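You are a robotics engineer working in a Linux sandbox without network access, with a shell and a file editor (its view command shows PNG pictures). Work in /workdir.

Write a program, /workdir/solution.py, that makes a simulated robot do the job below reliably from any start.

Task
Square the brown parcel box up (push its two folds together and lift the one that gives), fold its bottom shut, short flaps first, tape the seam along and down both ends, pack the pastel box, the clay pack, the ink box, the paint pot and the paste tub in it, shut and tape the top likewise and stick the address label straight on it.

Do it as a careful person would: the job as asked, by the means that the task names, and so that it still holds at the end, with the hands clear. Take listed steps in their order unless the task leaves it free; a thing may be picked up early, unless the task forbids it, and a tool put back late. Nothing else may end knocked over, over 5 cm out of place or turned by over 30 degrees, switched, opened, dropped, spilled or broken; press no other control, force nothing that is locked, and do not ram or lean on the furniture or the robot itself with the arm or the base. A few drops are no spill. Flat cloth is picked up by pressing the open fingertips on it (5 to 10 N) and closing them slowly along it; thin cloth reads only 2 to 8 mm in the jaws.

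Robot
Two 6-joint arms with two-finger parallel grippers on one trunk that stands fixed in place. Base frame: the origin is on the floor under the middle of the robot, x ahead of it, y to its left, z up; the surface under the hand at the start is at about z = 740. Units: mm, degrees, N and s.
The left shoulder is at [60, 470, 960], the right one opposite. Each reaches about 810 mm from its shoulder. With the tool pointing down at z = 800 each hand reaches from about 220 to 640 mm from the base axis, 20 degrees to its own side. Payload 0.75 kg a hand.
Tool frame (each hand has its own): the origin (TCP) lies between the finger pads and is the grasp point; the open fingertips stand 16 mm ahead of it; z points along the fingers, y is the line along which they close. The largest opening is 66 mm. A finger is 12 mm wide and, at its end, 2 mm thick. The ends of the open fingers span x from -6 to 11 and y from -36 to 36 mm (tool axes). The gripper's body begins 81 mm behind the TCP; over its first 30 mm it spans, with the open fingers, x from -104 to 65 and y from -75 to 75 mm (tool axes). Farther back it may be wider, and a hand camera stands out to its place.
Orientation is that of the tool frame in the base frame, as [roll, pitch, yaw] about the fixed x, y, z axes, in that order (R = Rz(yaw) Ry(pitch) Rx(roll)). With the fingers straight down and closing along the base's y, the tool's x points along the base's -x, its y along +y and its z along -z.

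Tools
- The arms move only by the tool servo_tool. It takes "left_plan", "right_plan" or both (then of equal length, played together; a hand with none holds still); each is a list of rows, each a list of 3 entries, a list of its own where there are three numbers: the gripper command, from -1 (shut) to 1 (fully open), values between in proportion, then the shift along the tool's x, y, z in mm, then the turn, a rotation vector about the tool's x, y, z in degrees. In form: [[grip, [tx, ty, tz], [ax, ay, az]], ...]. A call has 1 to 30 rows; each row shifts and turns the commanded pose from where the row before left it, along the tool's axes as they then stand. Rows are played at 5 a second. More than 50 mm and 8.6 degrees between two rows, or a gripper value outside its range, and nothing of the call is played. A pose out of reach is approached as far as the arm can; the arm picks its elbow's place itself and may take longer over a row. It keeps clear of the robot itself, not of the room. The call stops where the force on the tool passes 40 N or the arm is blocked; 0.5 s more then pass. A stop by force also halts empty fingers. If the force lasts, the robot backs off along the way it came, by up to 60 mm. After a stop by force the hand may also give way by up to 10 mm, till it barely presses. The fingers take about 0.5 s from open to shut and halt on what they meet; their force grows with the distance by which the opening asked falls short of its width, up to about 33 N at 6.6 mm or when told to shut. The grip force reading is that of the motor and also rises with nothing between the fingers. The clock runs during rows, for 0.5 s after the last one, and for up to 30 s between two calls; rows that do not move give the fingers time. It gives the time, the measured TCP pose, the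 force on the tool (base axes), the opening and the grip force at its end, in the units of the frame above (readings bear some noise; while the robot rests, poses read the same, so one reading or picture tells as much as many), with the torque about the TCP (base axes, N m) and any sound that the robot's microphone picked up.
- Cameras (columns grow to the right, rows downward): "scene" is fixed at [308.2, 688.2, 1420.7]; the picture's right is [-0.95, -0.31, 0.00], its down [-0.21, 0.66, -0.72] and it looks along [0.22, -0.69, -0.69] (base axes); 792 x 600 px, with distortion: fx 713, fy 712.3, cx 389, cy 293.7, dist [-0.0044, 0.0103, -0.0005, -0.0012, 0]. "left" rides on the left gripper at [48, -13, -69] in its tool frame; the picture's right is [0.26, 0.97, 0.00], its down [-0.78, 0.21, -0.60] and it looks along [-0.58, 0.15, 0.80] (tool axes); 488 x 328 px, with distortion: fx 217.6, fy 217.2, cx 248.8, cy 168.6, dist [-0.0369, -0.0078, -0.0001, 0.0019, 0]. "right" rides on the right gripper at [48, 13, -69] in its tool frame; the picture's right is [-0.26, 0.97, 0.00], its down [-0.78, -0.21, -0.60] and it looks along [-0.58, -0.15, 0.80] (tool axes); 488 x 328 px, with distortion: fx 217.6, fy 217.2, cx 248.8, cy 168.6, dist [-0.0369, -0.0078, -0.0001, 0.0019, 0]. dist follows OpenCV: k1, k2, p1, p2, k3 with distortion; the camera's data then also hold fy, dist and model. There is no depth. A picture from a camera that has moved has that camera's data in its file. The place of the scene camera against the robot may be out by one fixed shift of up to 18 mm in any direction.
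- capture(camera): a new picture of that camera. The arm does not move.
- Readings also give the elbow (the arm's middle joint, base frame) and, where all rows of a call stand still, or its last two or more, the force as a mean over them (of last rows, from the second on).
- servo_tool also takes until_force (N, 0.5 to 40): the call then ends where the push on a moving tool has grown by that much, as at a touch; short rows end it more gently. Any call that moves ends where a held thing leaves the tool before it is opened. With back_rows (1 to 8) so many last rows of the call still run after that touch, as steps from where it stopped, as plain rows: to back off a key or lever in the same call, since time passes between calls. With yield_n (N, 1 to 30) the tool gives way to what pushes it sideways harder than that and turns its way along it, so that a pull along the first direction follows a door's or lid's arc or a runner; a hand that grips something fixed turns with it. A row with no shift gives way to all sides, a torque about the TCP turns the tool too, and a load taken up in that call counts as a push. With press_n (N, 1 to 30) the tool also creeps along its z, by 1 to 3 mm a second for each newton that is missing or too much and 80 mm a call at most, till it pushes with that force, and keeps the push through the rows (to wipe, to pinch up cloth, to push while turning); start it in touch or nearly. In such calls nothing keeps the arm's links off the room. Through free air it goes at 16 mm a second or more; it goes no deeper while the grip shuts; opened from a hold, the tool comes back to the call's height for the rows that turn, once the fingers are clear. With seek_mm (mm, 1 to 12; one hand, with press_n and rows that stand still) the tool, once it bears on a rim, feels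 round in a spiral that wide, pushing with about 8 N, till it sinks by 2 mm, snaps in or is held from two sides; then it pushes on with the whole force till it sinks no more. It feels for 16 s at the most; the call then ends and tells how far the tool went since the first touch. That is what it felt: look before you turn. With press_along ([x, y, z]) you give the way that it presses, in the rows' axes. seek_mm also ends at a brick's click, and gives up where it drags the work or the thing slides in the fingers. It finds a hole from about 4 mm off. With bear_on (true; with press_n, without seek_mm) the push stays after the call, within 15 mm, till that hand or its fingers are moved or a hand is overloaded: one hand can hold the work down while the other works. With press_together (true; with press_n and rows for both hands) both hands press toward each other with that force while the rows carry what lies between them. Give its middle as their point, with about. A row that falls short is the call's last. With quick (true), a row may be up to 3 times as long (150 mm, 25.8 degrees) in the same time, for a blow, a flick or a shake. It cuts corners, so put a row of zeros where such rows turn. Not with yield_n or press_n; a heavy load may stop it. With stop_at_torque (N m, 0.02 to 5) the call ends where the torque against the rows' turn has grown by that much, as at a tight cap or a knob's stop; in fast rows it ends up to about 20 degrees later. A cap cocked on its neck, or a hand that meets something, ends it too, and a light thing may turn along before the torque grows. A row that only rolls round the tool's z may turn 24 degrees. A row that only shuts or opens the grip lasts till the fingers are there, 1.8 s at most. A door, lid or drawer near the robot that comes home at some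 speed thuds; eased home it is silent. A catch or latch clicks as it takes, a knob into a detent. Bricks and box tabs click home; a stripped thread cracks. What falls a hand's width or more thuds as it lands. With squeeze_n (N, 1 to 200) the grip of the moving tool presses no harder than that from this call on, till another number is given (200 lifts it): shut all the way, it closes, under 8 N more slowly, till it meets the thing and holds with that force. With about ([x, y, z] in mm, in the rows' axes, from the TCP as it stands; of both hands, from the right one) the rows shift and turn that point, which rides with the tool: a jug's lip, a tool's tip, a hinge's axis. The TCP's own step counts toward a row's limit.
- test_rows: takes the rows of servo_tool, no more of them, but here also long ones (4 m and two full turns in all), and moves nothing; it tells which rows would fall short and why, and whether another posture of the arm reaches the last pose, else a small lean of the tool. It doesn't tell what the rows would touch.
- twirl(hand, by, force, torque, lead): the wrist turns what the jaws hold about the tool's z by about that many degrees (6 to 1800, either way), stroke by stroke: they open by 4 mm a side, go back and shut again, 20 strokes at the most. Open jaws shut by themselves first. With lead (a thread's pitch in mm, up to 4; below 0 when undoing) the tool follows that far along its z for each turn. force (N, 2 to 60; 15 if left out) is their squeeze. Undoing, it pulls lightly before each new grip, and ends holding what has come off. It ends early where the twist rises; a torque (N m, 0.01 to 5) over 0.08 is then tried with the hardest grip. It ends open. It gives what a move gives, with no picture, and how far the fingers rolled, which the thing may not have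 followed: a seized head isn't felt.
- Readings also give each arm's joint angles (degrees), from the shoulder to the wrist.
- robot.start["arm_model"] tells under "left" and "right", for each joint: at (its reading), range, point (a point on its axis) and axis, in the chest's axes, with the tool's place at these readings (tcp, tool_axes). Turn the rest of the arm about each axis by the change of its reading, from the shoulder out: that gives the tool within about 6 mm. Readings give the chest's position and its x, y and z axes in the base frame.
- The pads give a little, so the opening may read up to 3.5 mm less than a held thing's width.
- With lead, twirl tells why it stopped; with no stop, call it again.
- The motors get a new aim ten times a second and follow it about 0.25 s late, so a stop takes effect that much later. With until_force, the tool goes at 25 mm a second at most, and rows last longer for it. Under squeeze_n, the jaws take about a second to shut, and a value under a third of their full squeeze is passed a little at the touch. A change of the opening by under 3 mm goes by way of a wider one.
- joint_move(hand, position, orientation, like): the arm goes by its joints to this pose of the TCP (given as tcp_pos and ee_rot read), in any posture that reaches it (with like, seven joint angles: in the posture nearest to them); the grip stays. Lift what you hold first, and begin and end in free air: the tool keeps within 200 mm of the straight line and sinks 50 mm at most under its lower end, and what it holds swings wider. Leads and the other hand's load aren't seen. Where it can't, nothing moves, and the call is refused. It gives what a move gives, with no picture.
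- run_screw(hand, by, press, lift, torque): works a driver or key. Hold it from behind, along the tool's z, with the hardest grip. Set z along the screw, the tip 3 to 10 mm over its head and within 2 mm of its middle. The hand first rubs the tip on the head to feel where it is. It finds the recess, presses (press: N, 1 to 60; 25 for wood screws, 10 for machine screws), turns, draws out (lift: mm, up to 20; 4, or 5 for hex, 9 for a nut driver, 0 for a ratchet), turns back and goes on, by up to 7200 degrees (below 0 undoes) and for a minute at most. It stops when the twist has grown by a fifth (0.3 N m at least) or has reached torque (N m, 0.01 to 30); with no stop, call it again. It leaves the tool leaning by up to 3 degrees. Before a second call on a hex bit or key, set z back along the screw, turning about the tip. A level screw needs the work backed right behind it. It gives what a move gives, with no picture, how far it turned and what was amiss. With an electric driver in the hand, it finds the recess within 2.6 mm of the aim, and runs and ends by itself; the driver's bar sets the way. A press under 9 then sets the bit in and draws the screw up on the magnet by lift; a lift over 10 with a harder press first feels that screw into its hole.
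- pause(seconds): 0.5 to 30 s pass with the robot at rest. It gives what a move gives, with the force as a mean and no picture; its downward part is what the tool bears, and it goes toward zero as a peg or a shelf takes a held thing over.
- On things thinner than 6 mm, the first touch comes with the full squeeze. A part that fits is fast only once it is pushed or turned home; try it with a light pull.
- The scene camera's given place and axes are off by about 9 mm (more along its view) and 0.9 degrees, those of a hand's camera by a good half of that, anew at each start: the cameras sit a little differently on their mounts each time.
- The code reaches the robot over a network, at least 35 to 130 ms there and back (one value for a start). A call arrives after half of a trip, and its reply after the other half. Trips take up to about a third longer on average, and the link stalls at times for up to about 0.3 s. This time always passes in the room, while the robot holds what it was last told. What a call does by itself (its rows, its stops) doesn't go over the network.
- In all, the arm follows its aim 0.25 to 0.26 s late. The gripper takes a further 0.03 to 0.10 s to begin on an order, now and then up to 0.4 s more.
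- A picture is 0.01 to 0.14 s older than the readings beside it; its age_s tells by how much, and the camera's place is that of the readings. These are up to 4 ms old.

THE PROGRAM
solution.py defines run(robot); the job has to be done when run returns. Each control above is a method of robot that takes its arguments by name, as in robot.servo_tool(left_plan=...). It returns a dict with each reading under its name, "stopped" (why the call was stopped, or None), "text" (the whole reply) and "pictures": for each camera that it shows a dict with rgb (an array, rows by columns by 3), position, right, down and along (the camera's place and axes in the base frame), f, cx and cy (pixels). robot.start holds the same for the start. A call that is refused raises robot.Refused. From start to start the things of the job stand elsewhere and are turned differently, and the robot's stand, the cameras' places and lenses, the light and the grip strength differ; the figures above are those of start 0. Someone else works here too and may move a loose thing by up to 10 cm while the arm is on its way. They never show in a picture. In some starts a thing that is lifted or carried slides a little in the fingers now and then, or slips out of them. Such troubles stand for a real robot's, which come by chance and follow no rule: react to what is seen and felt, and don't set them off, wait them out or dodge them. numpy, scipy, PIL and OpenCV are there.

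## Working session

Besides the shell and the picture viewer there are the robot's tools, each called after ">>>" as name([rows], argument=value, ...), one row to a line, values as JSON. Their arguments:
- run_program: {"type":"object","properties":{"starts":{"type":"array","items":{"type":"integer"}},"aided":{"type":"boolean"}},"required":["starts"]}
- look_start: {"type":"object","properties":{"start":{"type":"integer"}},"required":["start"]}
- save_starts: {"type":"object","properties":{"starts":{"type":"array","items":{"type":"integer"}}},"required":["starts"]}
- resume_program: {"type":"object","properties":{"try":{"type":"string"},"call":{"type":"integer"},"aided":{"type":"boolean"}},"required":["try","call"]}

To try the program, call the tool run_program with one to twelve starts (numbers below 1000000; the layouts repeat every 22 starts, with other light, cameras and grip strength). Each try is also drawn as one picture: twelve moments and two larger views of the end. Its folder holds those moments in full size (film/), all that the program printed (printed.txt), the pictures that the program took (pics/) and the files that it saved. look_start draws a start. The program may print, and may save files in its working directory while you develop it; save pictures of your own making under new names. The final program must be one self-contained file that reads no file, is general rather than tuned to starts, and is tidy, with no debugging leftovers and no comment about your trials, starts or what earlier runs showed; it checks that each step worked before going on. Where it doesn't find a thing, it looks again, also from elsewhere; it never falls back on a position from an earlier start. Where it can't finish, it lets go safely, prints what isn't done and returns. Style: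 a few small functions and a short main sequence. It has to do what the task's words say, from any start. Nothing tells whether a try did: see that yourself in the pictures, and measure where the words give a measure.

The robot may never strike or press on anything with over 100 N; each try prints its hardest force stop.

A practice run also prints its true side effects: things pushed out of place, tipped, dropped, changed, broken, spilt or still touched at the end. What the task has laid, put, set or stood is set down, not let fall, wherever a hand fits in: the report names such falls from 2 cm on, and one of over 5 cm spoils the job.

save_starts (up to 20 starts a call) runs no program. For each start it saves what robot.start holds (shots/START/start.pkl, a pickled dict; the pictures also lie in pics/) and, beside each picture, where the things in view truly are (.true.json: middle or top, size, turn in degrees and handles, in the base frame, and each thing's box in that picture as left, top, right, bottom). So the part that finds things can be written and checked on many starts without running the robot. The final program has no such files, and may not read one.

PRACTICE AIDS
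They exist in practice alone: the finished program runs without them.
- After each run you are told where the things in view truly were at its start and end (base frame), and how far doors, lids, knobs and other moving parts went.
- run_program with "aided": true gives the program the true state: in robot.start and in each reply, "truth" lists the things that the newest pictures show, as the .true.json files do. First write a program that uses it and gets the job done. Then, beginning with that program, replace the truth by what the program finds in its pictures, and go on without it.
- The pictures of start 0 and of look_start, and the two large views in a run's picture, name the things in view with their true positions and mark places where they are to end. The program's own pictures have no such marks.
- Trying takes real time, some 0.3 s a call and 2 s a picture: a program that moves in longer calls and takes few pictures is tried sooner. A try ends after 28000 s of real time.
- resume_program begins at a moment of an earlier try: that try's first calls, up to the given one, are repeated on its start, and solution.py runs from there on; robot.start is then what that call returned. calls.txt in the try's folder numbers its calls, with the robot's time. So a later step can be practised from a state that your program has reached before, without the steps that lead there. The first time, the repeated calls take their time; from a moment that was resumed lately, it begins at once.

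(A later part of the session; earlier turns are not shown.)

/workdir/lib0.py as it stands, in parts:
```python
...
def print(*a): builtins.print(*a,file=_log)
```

View /workdir/runs/104_start108/film.png

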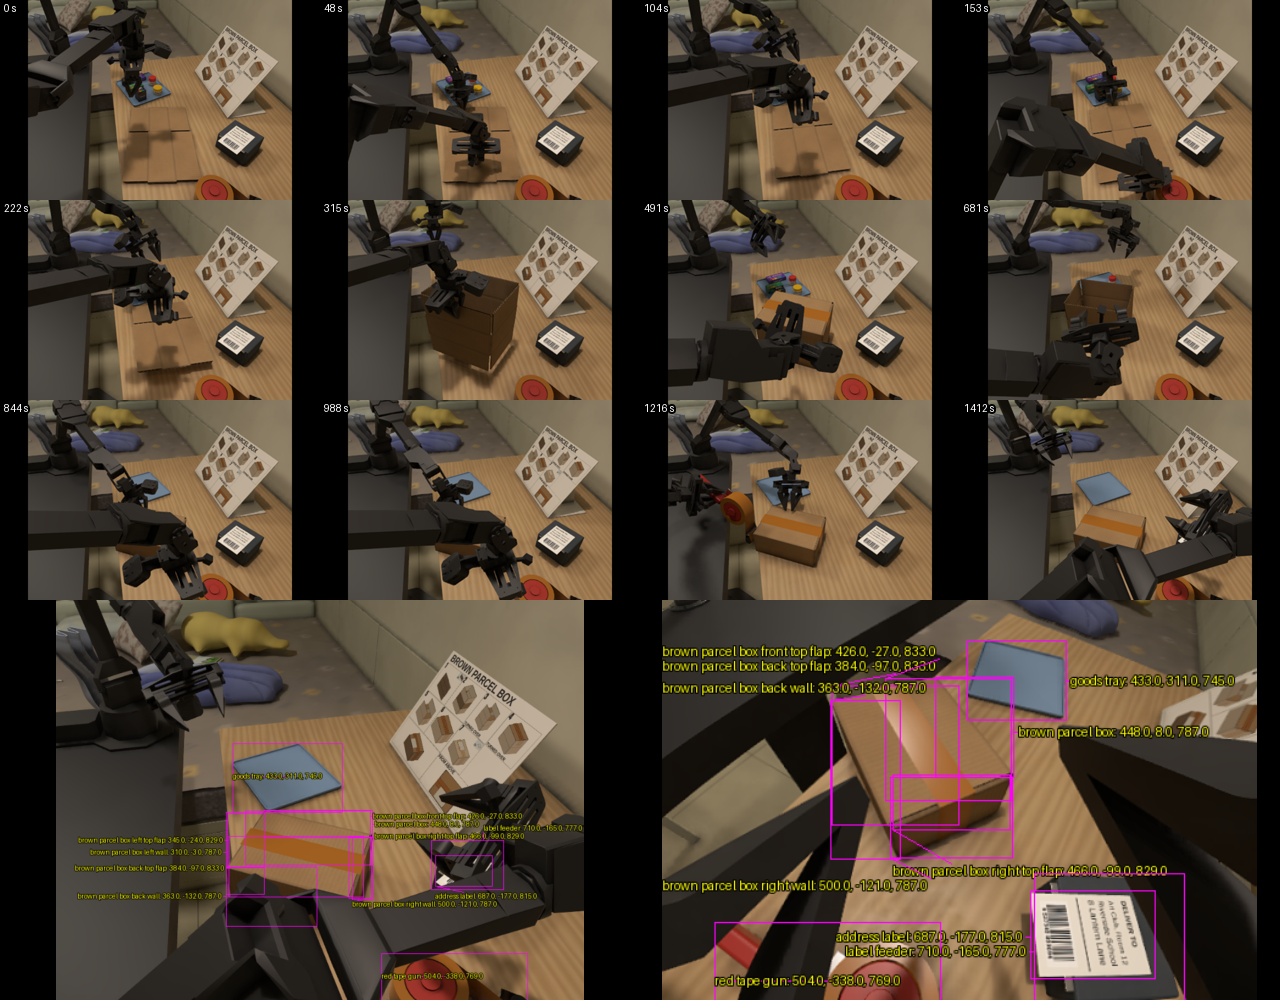

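View /workdir/runs/104_start109/film.png

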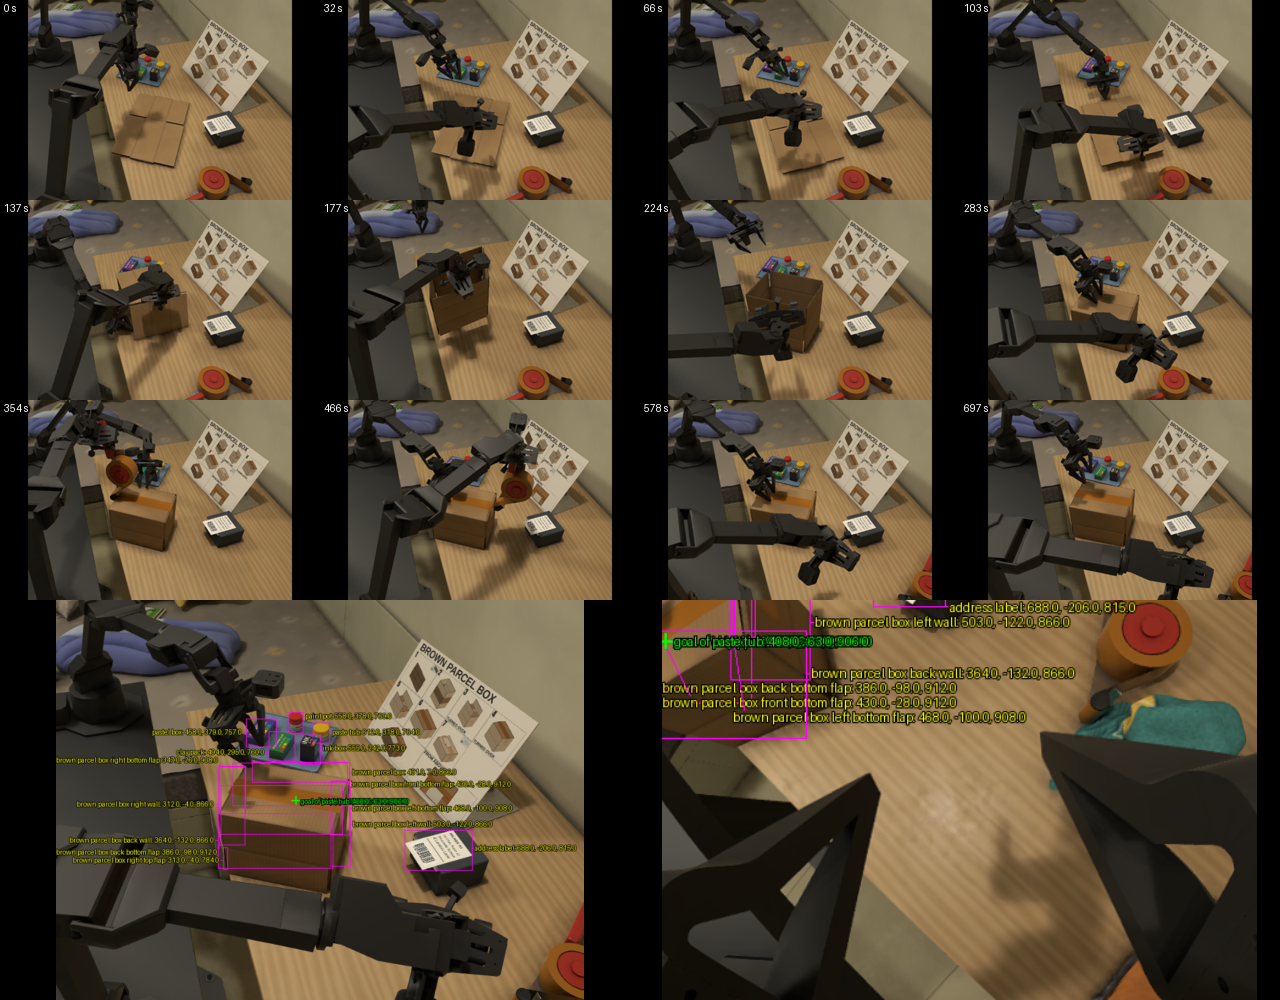

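View /workdir/runs/104_start101/film.png

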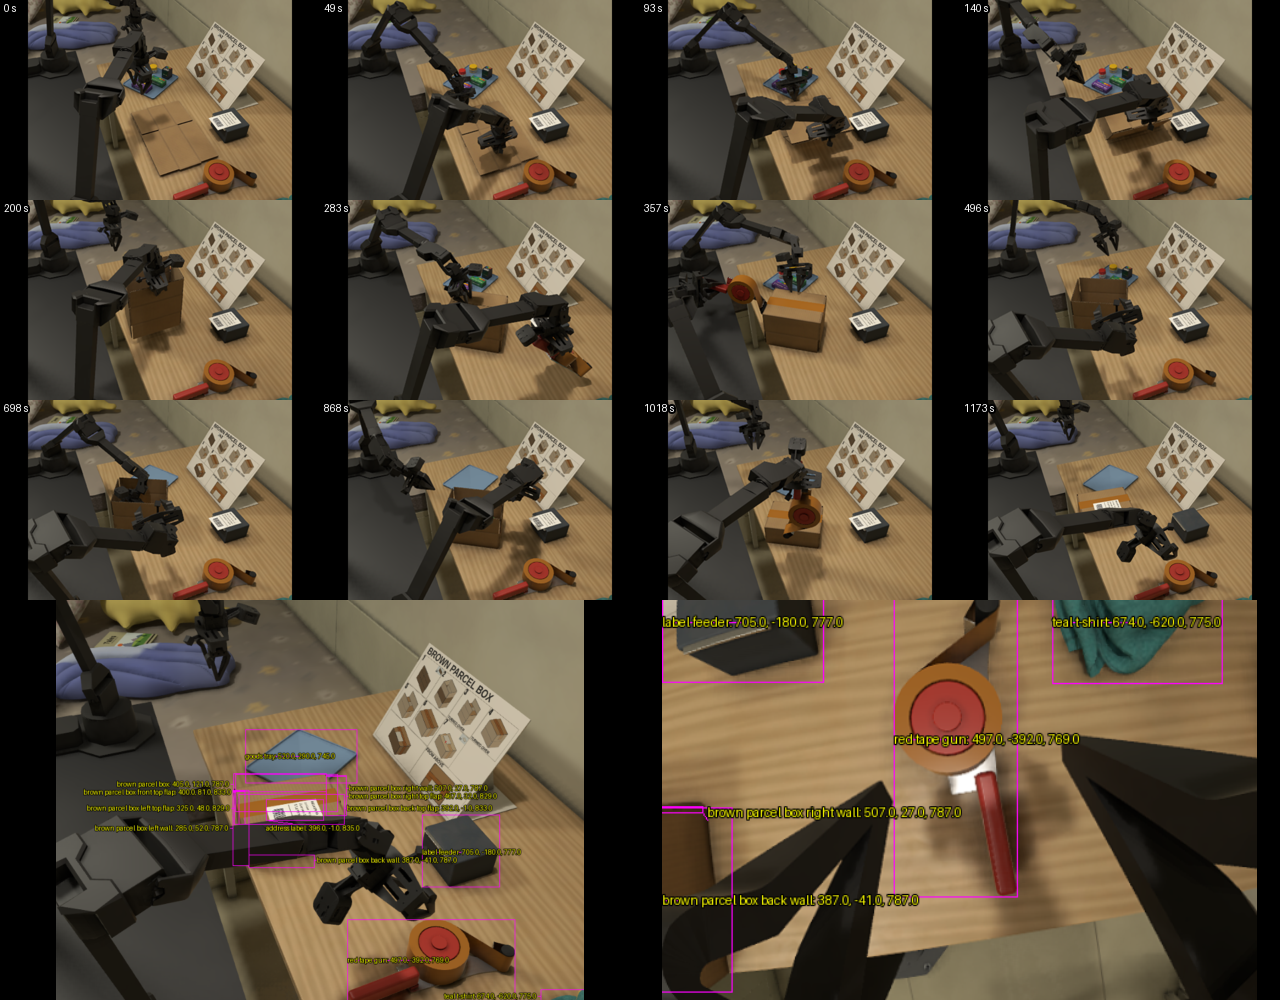

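View /workdir/runs/104_start104/film.png

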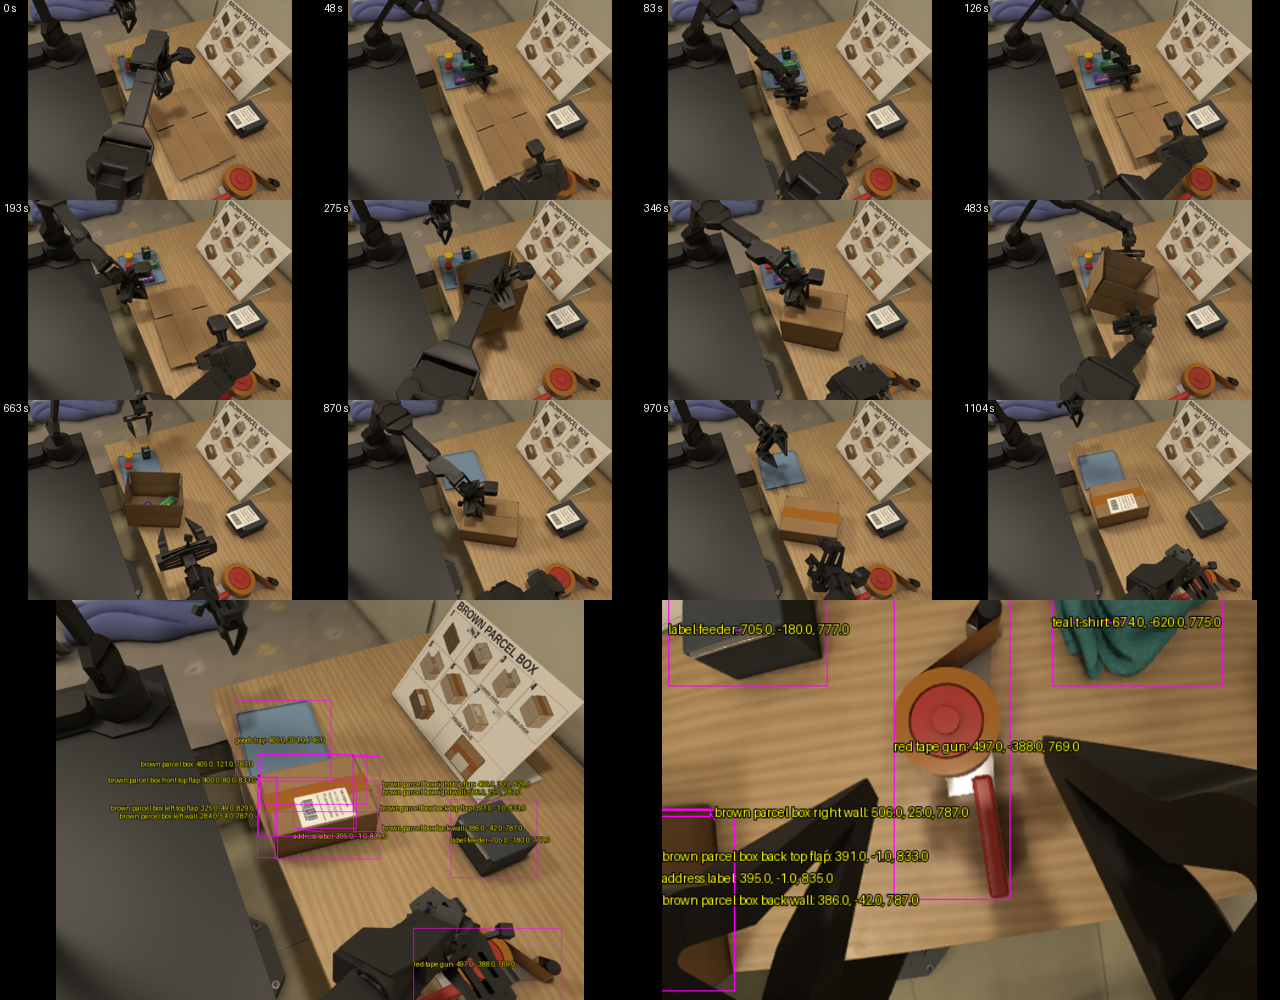

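```bash
cd /workdir; ls runs/104_start109; for s in 100 101 102 103 104 105 106 107 108 109; do echo "=== $s"; cat runs/104_start$s/printed.txt | cut -c1-220 | tail -20; done; ls runs/104_start109/film; ls runs/104_start109/pics | tail -30; tail -40 runs/104_start109/calls.txt | cut -c1-200
```

```text
calls.txt
film
film.png
pics
printed.txt
solution.py
=== 100
Letting go to look again: the paste tub is no longer where it was.
Letting go to look again: the short flaps do not give.
The parcel is packed, taped and labelled.
=== 101
Letting go to look again: the paint pot is no longer where it was.
Letting go to look again: the paste tub does not reach the floor of the box.
Letting go to look again: stopped in row 8 (left hand): the held thing left the tool; the commanded pose is now the measured one.
The parcel is packed, taped and labelled.
=== 102
The parcel is packed, taped and labelled.
=== 103
The parcel is packed, taped and labelled.
=== 104
Letting go to look again: stopped in row 4 (left hand): the held thing left the tool; the commanded pose is now the measured one.
The parcel is packed, taped and labelled.
=== 105
The parcel is packed, taped and labelled.
=== 106
Letting go to look again: I cannot find the ink box.
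The parcel is packed, taped and labelled.
=== 107
Letting go to look again: the tape did not sound like one piece.
The parcel is packed, taped and labelled.
=== 108
Letting go to look again: the tape did not sound like one piece.
Letting go to look again: the tape did not sound like one piece.
Stopped: the tape does not stick from end to end. Not done: tape the top; stick the label on straight; leave the tape gun as it lay
=== 109
Letting go to look again: stopped in row 13 (right hand): the held thing left the tool; the commanded pose is now the measured one.
Letting go to look again: I cannot find the tape gun.
Letting go to look again: I cannot find the tape gun.
Letting go to look again: I cannot find the tape gun.
Letting go to look again: I cannot find the tape gun.
Stopped: I cannot get hold of the tape gun. Not done: tape the bottom; turn the box over; pack the goods; slide the packed box to where both hands can shut it; fold the top shut; tape the top; stick the label on straight
00_0s.png
01_32s.png
02_66s.png
03_103s.png
04_137s.png
05_177s.png
06_224s.png
07_283s.png
08_354s.png
09_466s.png
10_578s.png
11_697s.png
326_right.json
326_right.png
329_left.json
329_left.png
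330_right.json
330_right.png
336_right.json
336_right.png
340_right.json
340_right.png
344_right.json
344_right.png
350_right.json
350_right.png
355_right.json
355_right.png
359_right.json
359_right.png
365_right.json
365_right.png
370_right.json
370_right.png
374_right.json
374_right.png
380_right.json
380_right.png
384_right.json
384_right.png
389_right.json
389_right.png
314 629.0 s servo_tool
315 630.1 s pause
316 630.2 s capture
317 631.1 s servo_tool
318 632.3 s servo_tool
319 633.3 s servo_tool
320 635.2 s servo_tool
321 636.3 s pause
322 636.4 s capture
323 643.3 s servo_tool
324 646.9 s servo_tool
325 648.1 s pause
326 648.2 s capture
327 654.9 s servo_tool
328 657.9 s servo_tool
329 659.0 s pause
330 659.1 s capture
331 660.0 s servo_tool
332 661.2 s servo_tool
333 662.2 s servo_tool
334 664.1 s servo_tool
335 665.2 s pause
336 665.4 s capture
337 672.1 s servo_tool
338 675.5 s servo_tool
339 676.7 s pause
340 676.8 s capture
341 683.5 s servo_tool
342 686.4 s servo_tool
343 687.5 s pause
344 687.6 s capture
345 688.5 s servo_tool
346 689.7 s servo_tool
347 690.7 s servo_tool
348 691.6 s servo_tool
349 692.8 s servo_tool
350 693.7 s servo_tool
351 694.5 s servo_tool
352 695.9 s servo_tool
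353 697.2 s servo_tool
```

```bash
cd /workdir; python - <<'E'
from PIL import Image
ss=[100,102,103,105,106,107]
W=Image.new('RGB',(1280*3//2,400*3*3//4))
W=Image.new('RGB',(1920,900))
for i,s in enumerate(ss):
    im=Image.open(f'runs/104_start{s}/film.png').convert('RGB').crop((0,600,1280,1000)).resize((960,300))
    W.paste(im,((i%2)*960,(i//2)*300))
W.save('/tmp/ends_104.png')
E
grep -n "def .*gun" solution.py
```

```text
903:def find_gun(bot):
1221:def gun_axes(swing):
1229:def gun_handle(gun):
1235:def take_gun(bot):
1257:def return_gun(bot):
1268:def slide_gun_home(bot):
1270:    def handle(gun, z, grip=None):
1283:def straighten_gun(bot):
1327:def lay_gun_aside(bot, roller):
1336:def hold_of_gun(bot, roller):
```

View /tmp/ends_104.png

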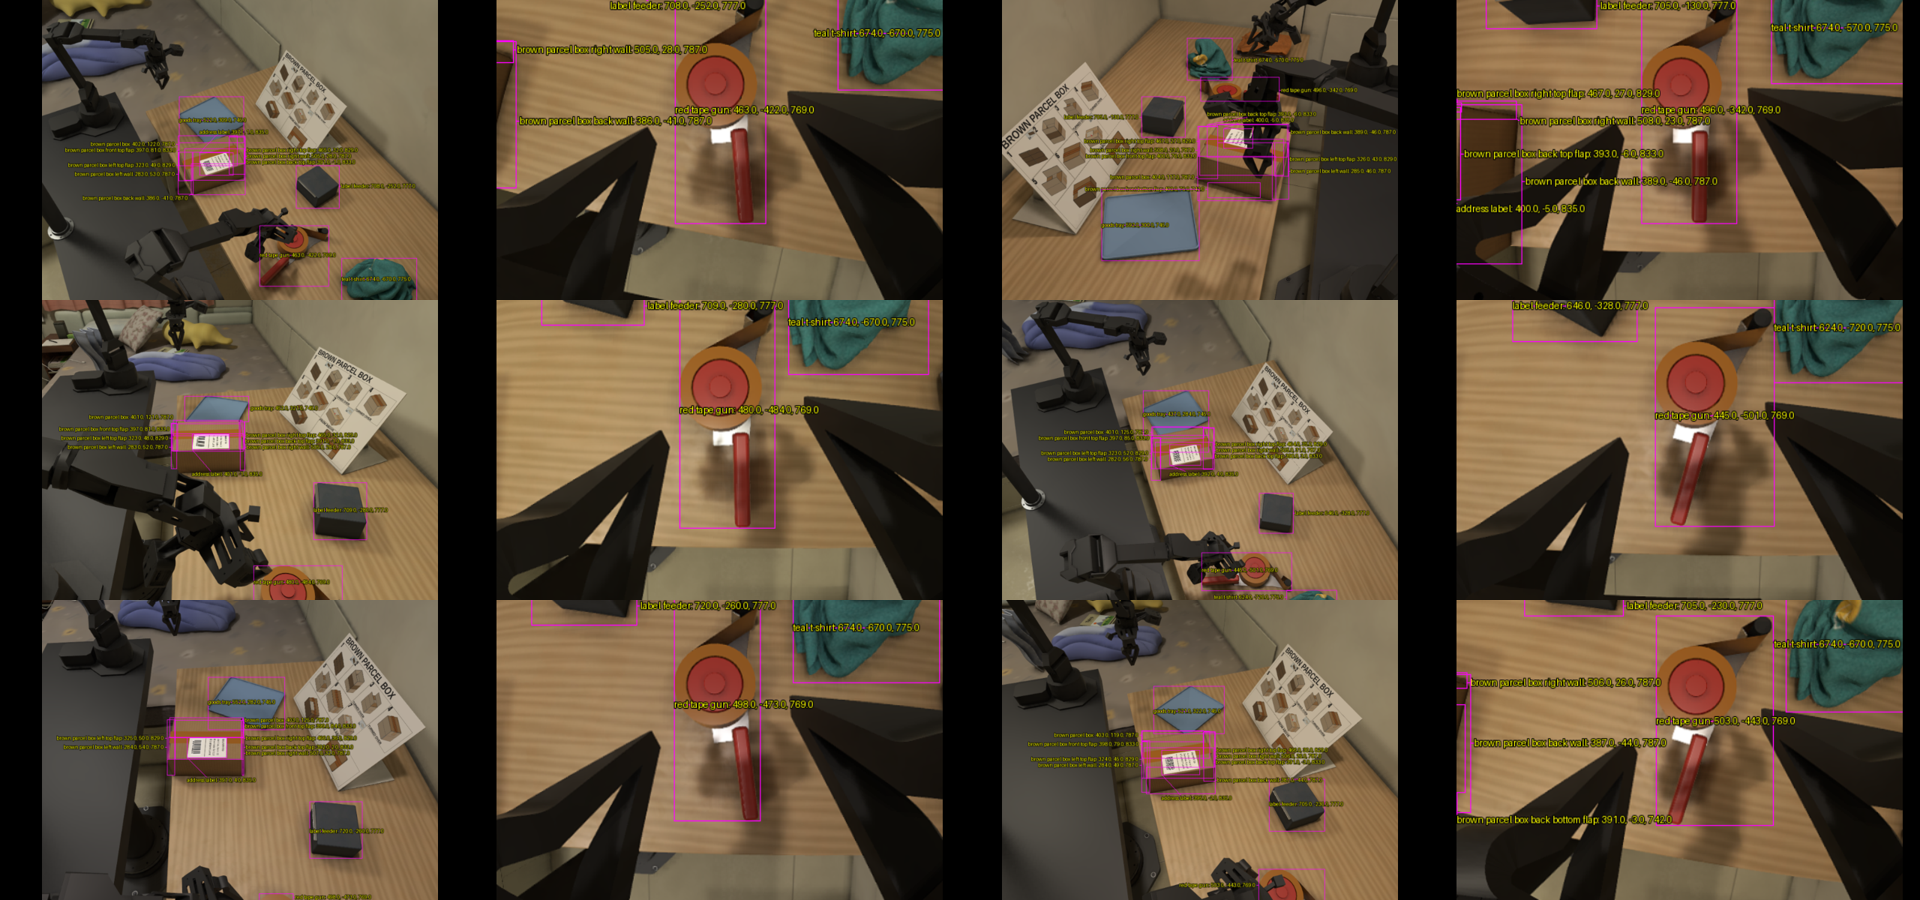

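```bash
cd /workdir; stat -c '%y %n' solution.py runs/104_start1*/film.png runs/103_start51/film.png; python - <<'E'
from PIL import Image
import glob
fs=sorted(glob.glob('runs/104_start109/pics/*_right.png'))[-8:]
W=Image.new('RGB',(488*4,328*2))
for i,f in enumerate(fs):
    W.paste(Image.open(f).convert('RGB'),((i%4)*488,(i//4)*328))
W.save('/tmp/gun_109.png');print(fs)
E
sed -n 865,935p solution.py
```

```text
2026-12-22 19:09:38.350545738 +0000 solution.py
1970-01-01 00:00:00.000000000 +0000 runs/104_start100/film.png
1970-01-01 00:00:00.000000000 +0000 runs/104_start101/film.png
1970-01-01 00:00:00.000000000 +0000 runs/104_start102/film.png
1970-01-01 00:00:00.000000000 +0000 runs/104_start103/film.png
1970-01-01 00:00:00.000000000 +0000 runs/104_start104/film.png
1970-01-01 00:00:00.000000000 +0000 runs/104_start105/film.png
1970-01-01 00:00:00.000000000 +0000 runs/104_start106/film.png
1970-01-01 00:00:00.000000000 +0000 runs/104_start107/film.png
1970-01-01 00:00:00.000000000 +0000 runs/104_start108/film.png
1970-01-01 00:00:00.000000000 +0000 runs/104_start109/film.png
1970-01-01 00:00:00.000000000 +0000 runs/103_start51/film.png
['runs/104_start109/pics/355_right.png', 'runs/104_start109/pics/359_right.png', 'runs/104_start109/pics/365_right.png', 'runs/104_start109/pics/370_right.png', 'runs/104_start109/pics/374_right.png', 'runs/104_start109/pics/380_right.png', 'runs/104_start109/pics/384_right.png', 'runs/104_start109/pics/389_right.png']
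            found = bot.eyes.locate(bot.views, model, around(guesses), doubt, agree + 1)
        if found is not None:
            return found
    raise Trouble(f"I cannot find the {name}")


def around(guesses):
    """Guesses for a thing that has been pushed away from where it was."""
    steps = [(x, y, yaw) for x in range(-90, 91, 45) for y in range(-90, 91, 45) for yaw in (-12, 0, 12)]
    return [(*np.add(guess[:3], step), *guess[3:]) for guess in guesses[len(guesses) // 2:][:1] for step in steps]


def both(x, y, z, top):
    """A spot for the left camera and its mirror image for the right one."""
    return {"left": (x, y, z, top), "right": (x, -y, z, -top)}


FROM_ABOVE = (both(-30, 150, 330, -20), both(-110, 190, 290, -90), both(30, 140, 290, -50))
FROM_BESIDE = (both(-70, 220, 240, -70), both(10, 210, 260, -90), both(-120, 170, 260, -55))


def find_flat_box(bot, guesses):
    bot.box = Place(*find(bot, "flat box", FLAT_BOX, guesses, (25, 25, 6), Place(*guesses[-1])(0, -90, 0), FROM_ABOVE))


def find_tube(bot, model, angles):
    """Look again for the opened box, which should lie or stand about where it was left."""
    target, rounds = (bot.box(0, -60, 40), FROM_ABOVE) if model is LYING_BOX else (bot.box(0, 0, 160), FROM_BESIDE)
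    guesses = [(*bot.box.pose, angle) for angle in angles]
    *pose, bot.angle = find(bot, "opened box", model, guesses, (16, 16, 5, 4), target, rounds)
    bot.box = Place(*pose)


def find_box(bot, model, height):
    """Look again for the squared box."""
    bot.box = Place(*find(bot, "box", model, [bot.box.pose], (16, 16, 5), bot.box(0, 0, height - 30), FROM_BESIDE))


def find_gun(bot):
    target = vec(500, -400, 770) if bot.gun is None else bot.gun(0, 0, 30)
    rounds = [{"right": spot} for spot in ((-40, 0, 290, 0), (-100, 60, 300, -30), (-20, -60, 280, 40))]

    def guesses(view):
        return [(*(hub - Rz(yaw)[:2, :2] @ (37, 10)), yaw)
                for hub in view.blobs("red", TABLE + 56, target, 230) for yaw in range(-45, 46, 15)]
    bot.gun = Place(*find(bot, "tape gun", GUN, guesses, (10, 10, 6), target, rounds, 1))


def survey(bot):
    """find the box and the tape gun"""
    unlearnt = [hand for hand in HANDS if not bot.eyes.learn_mount(hand)]
    bot.go(left=park("left"), right=park("right"))
    find_gun(bot)
    views, guesses = [], [(455, y, yaw) for y in (-80, 10) for yaw in range(-42, 43, 12)]
    for spots in FROM_ABOVE[::-1]:
        views += look(bot, vec(455, -100, TABLE), **spots)
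        unlearnt = [hand for hand in unlearnt if not bot.eyes.learn_mount(hand)]
    likeliest = bot.eyes.vote(views, FLAT_BOX, guesses, (35, 35, 5))
    found = bot.eyes.locate(views[::-1], FLAT_BOX, likeliest, (25, 25, 5))
    if found is None:
        find_flat_box(bot, guesses + [(455, 0, 0)])
    else:
        bot.box = Place(*found)


# ---------------------------------------------------------------- opening the box

FOLDING = Place(395, -88, -35.5)      # where the box stands to have its bottom shut


def corner(p, R, grip=None, push=None, side=1):
```

View /tmp/gun_109.png

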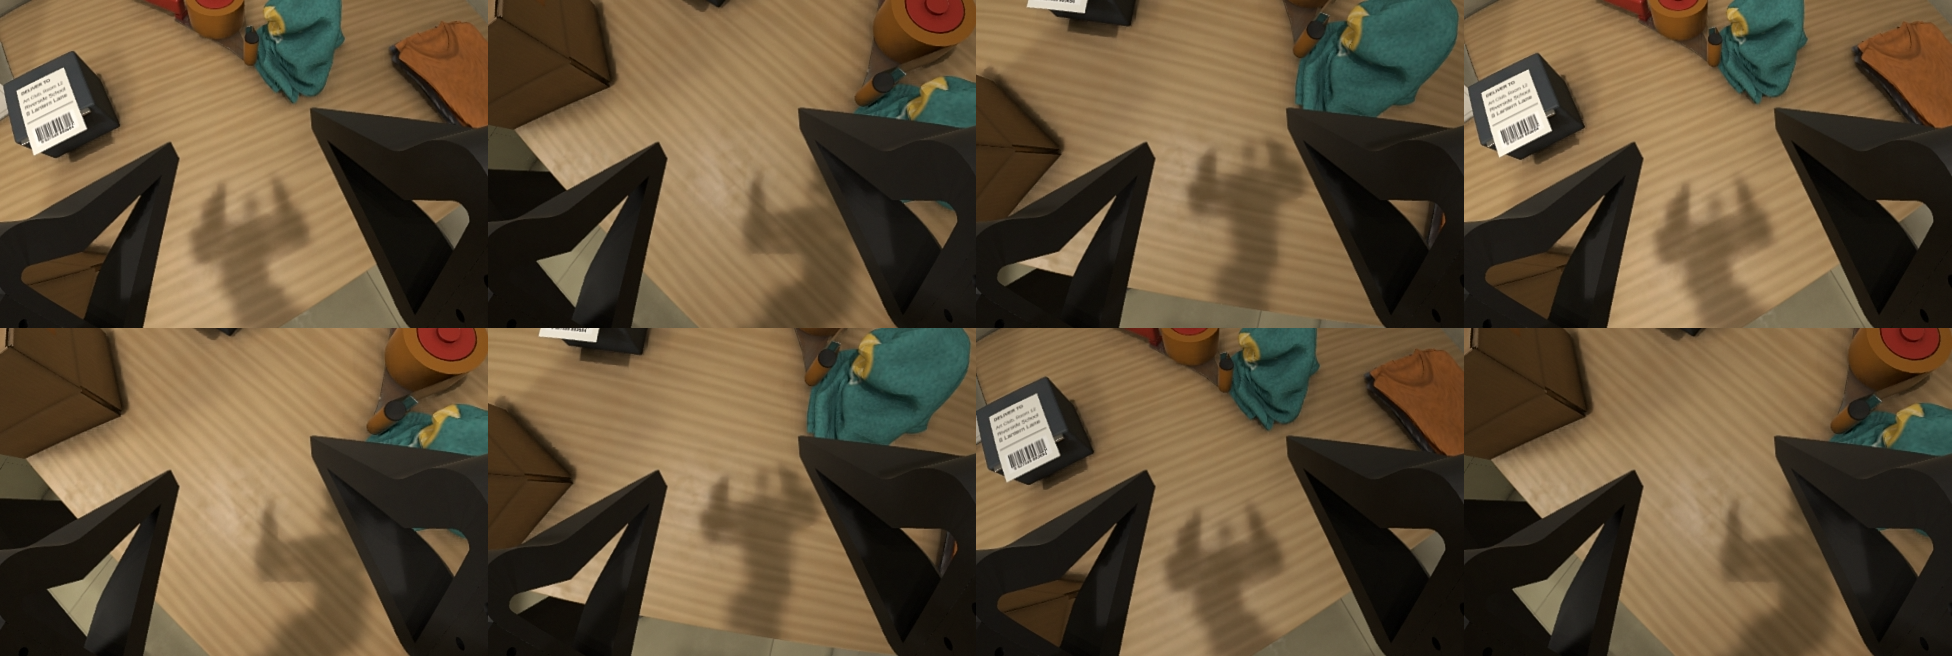

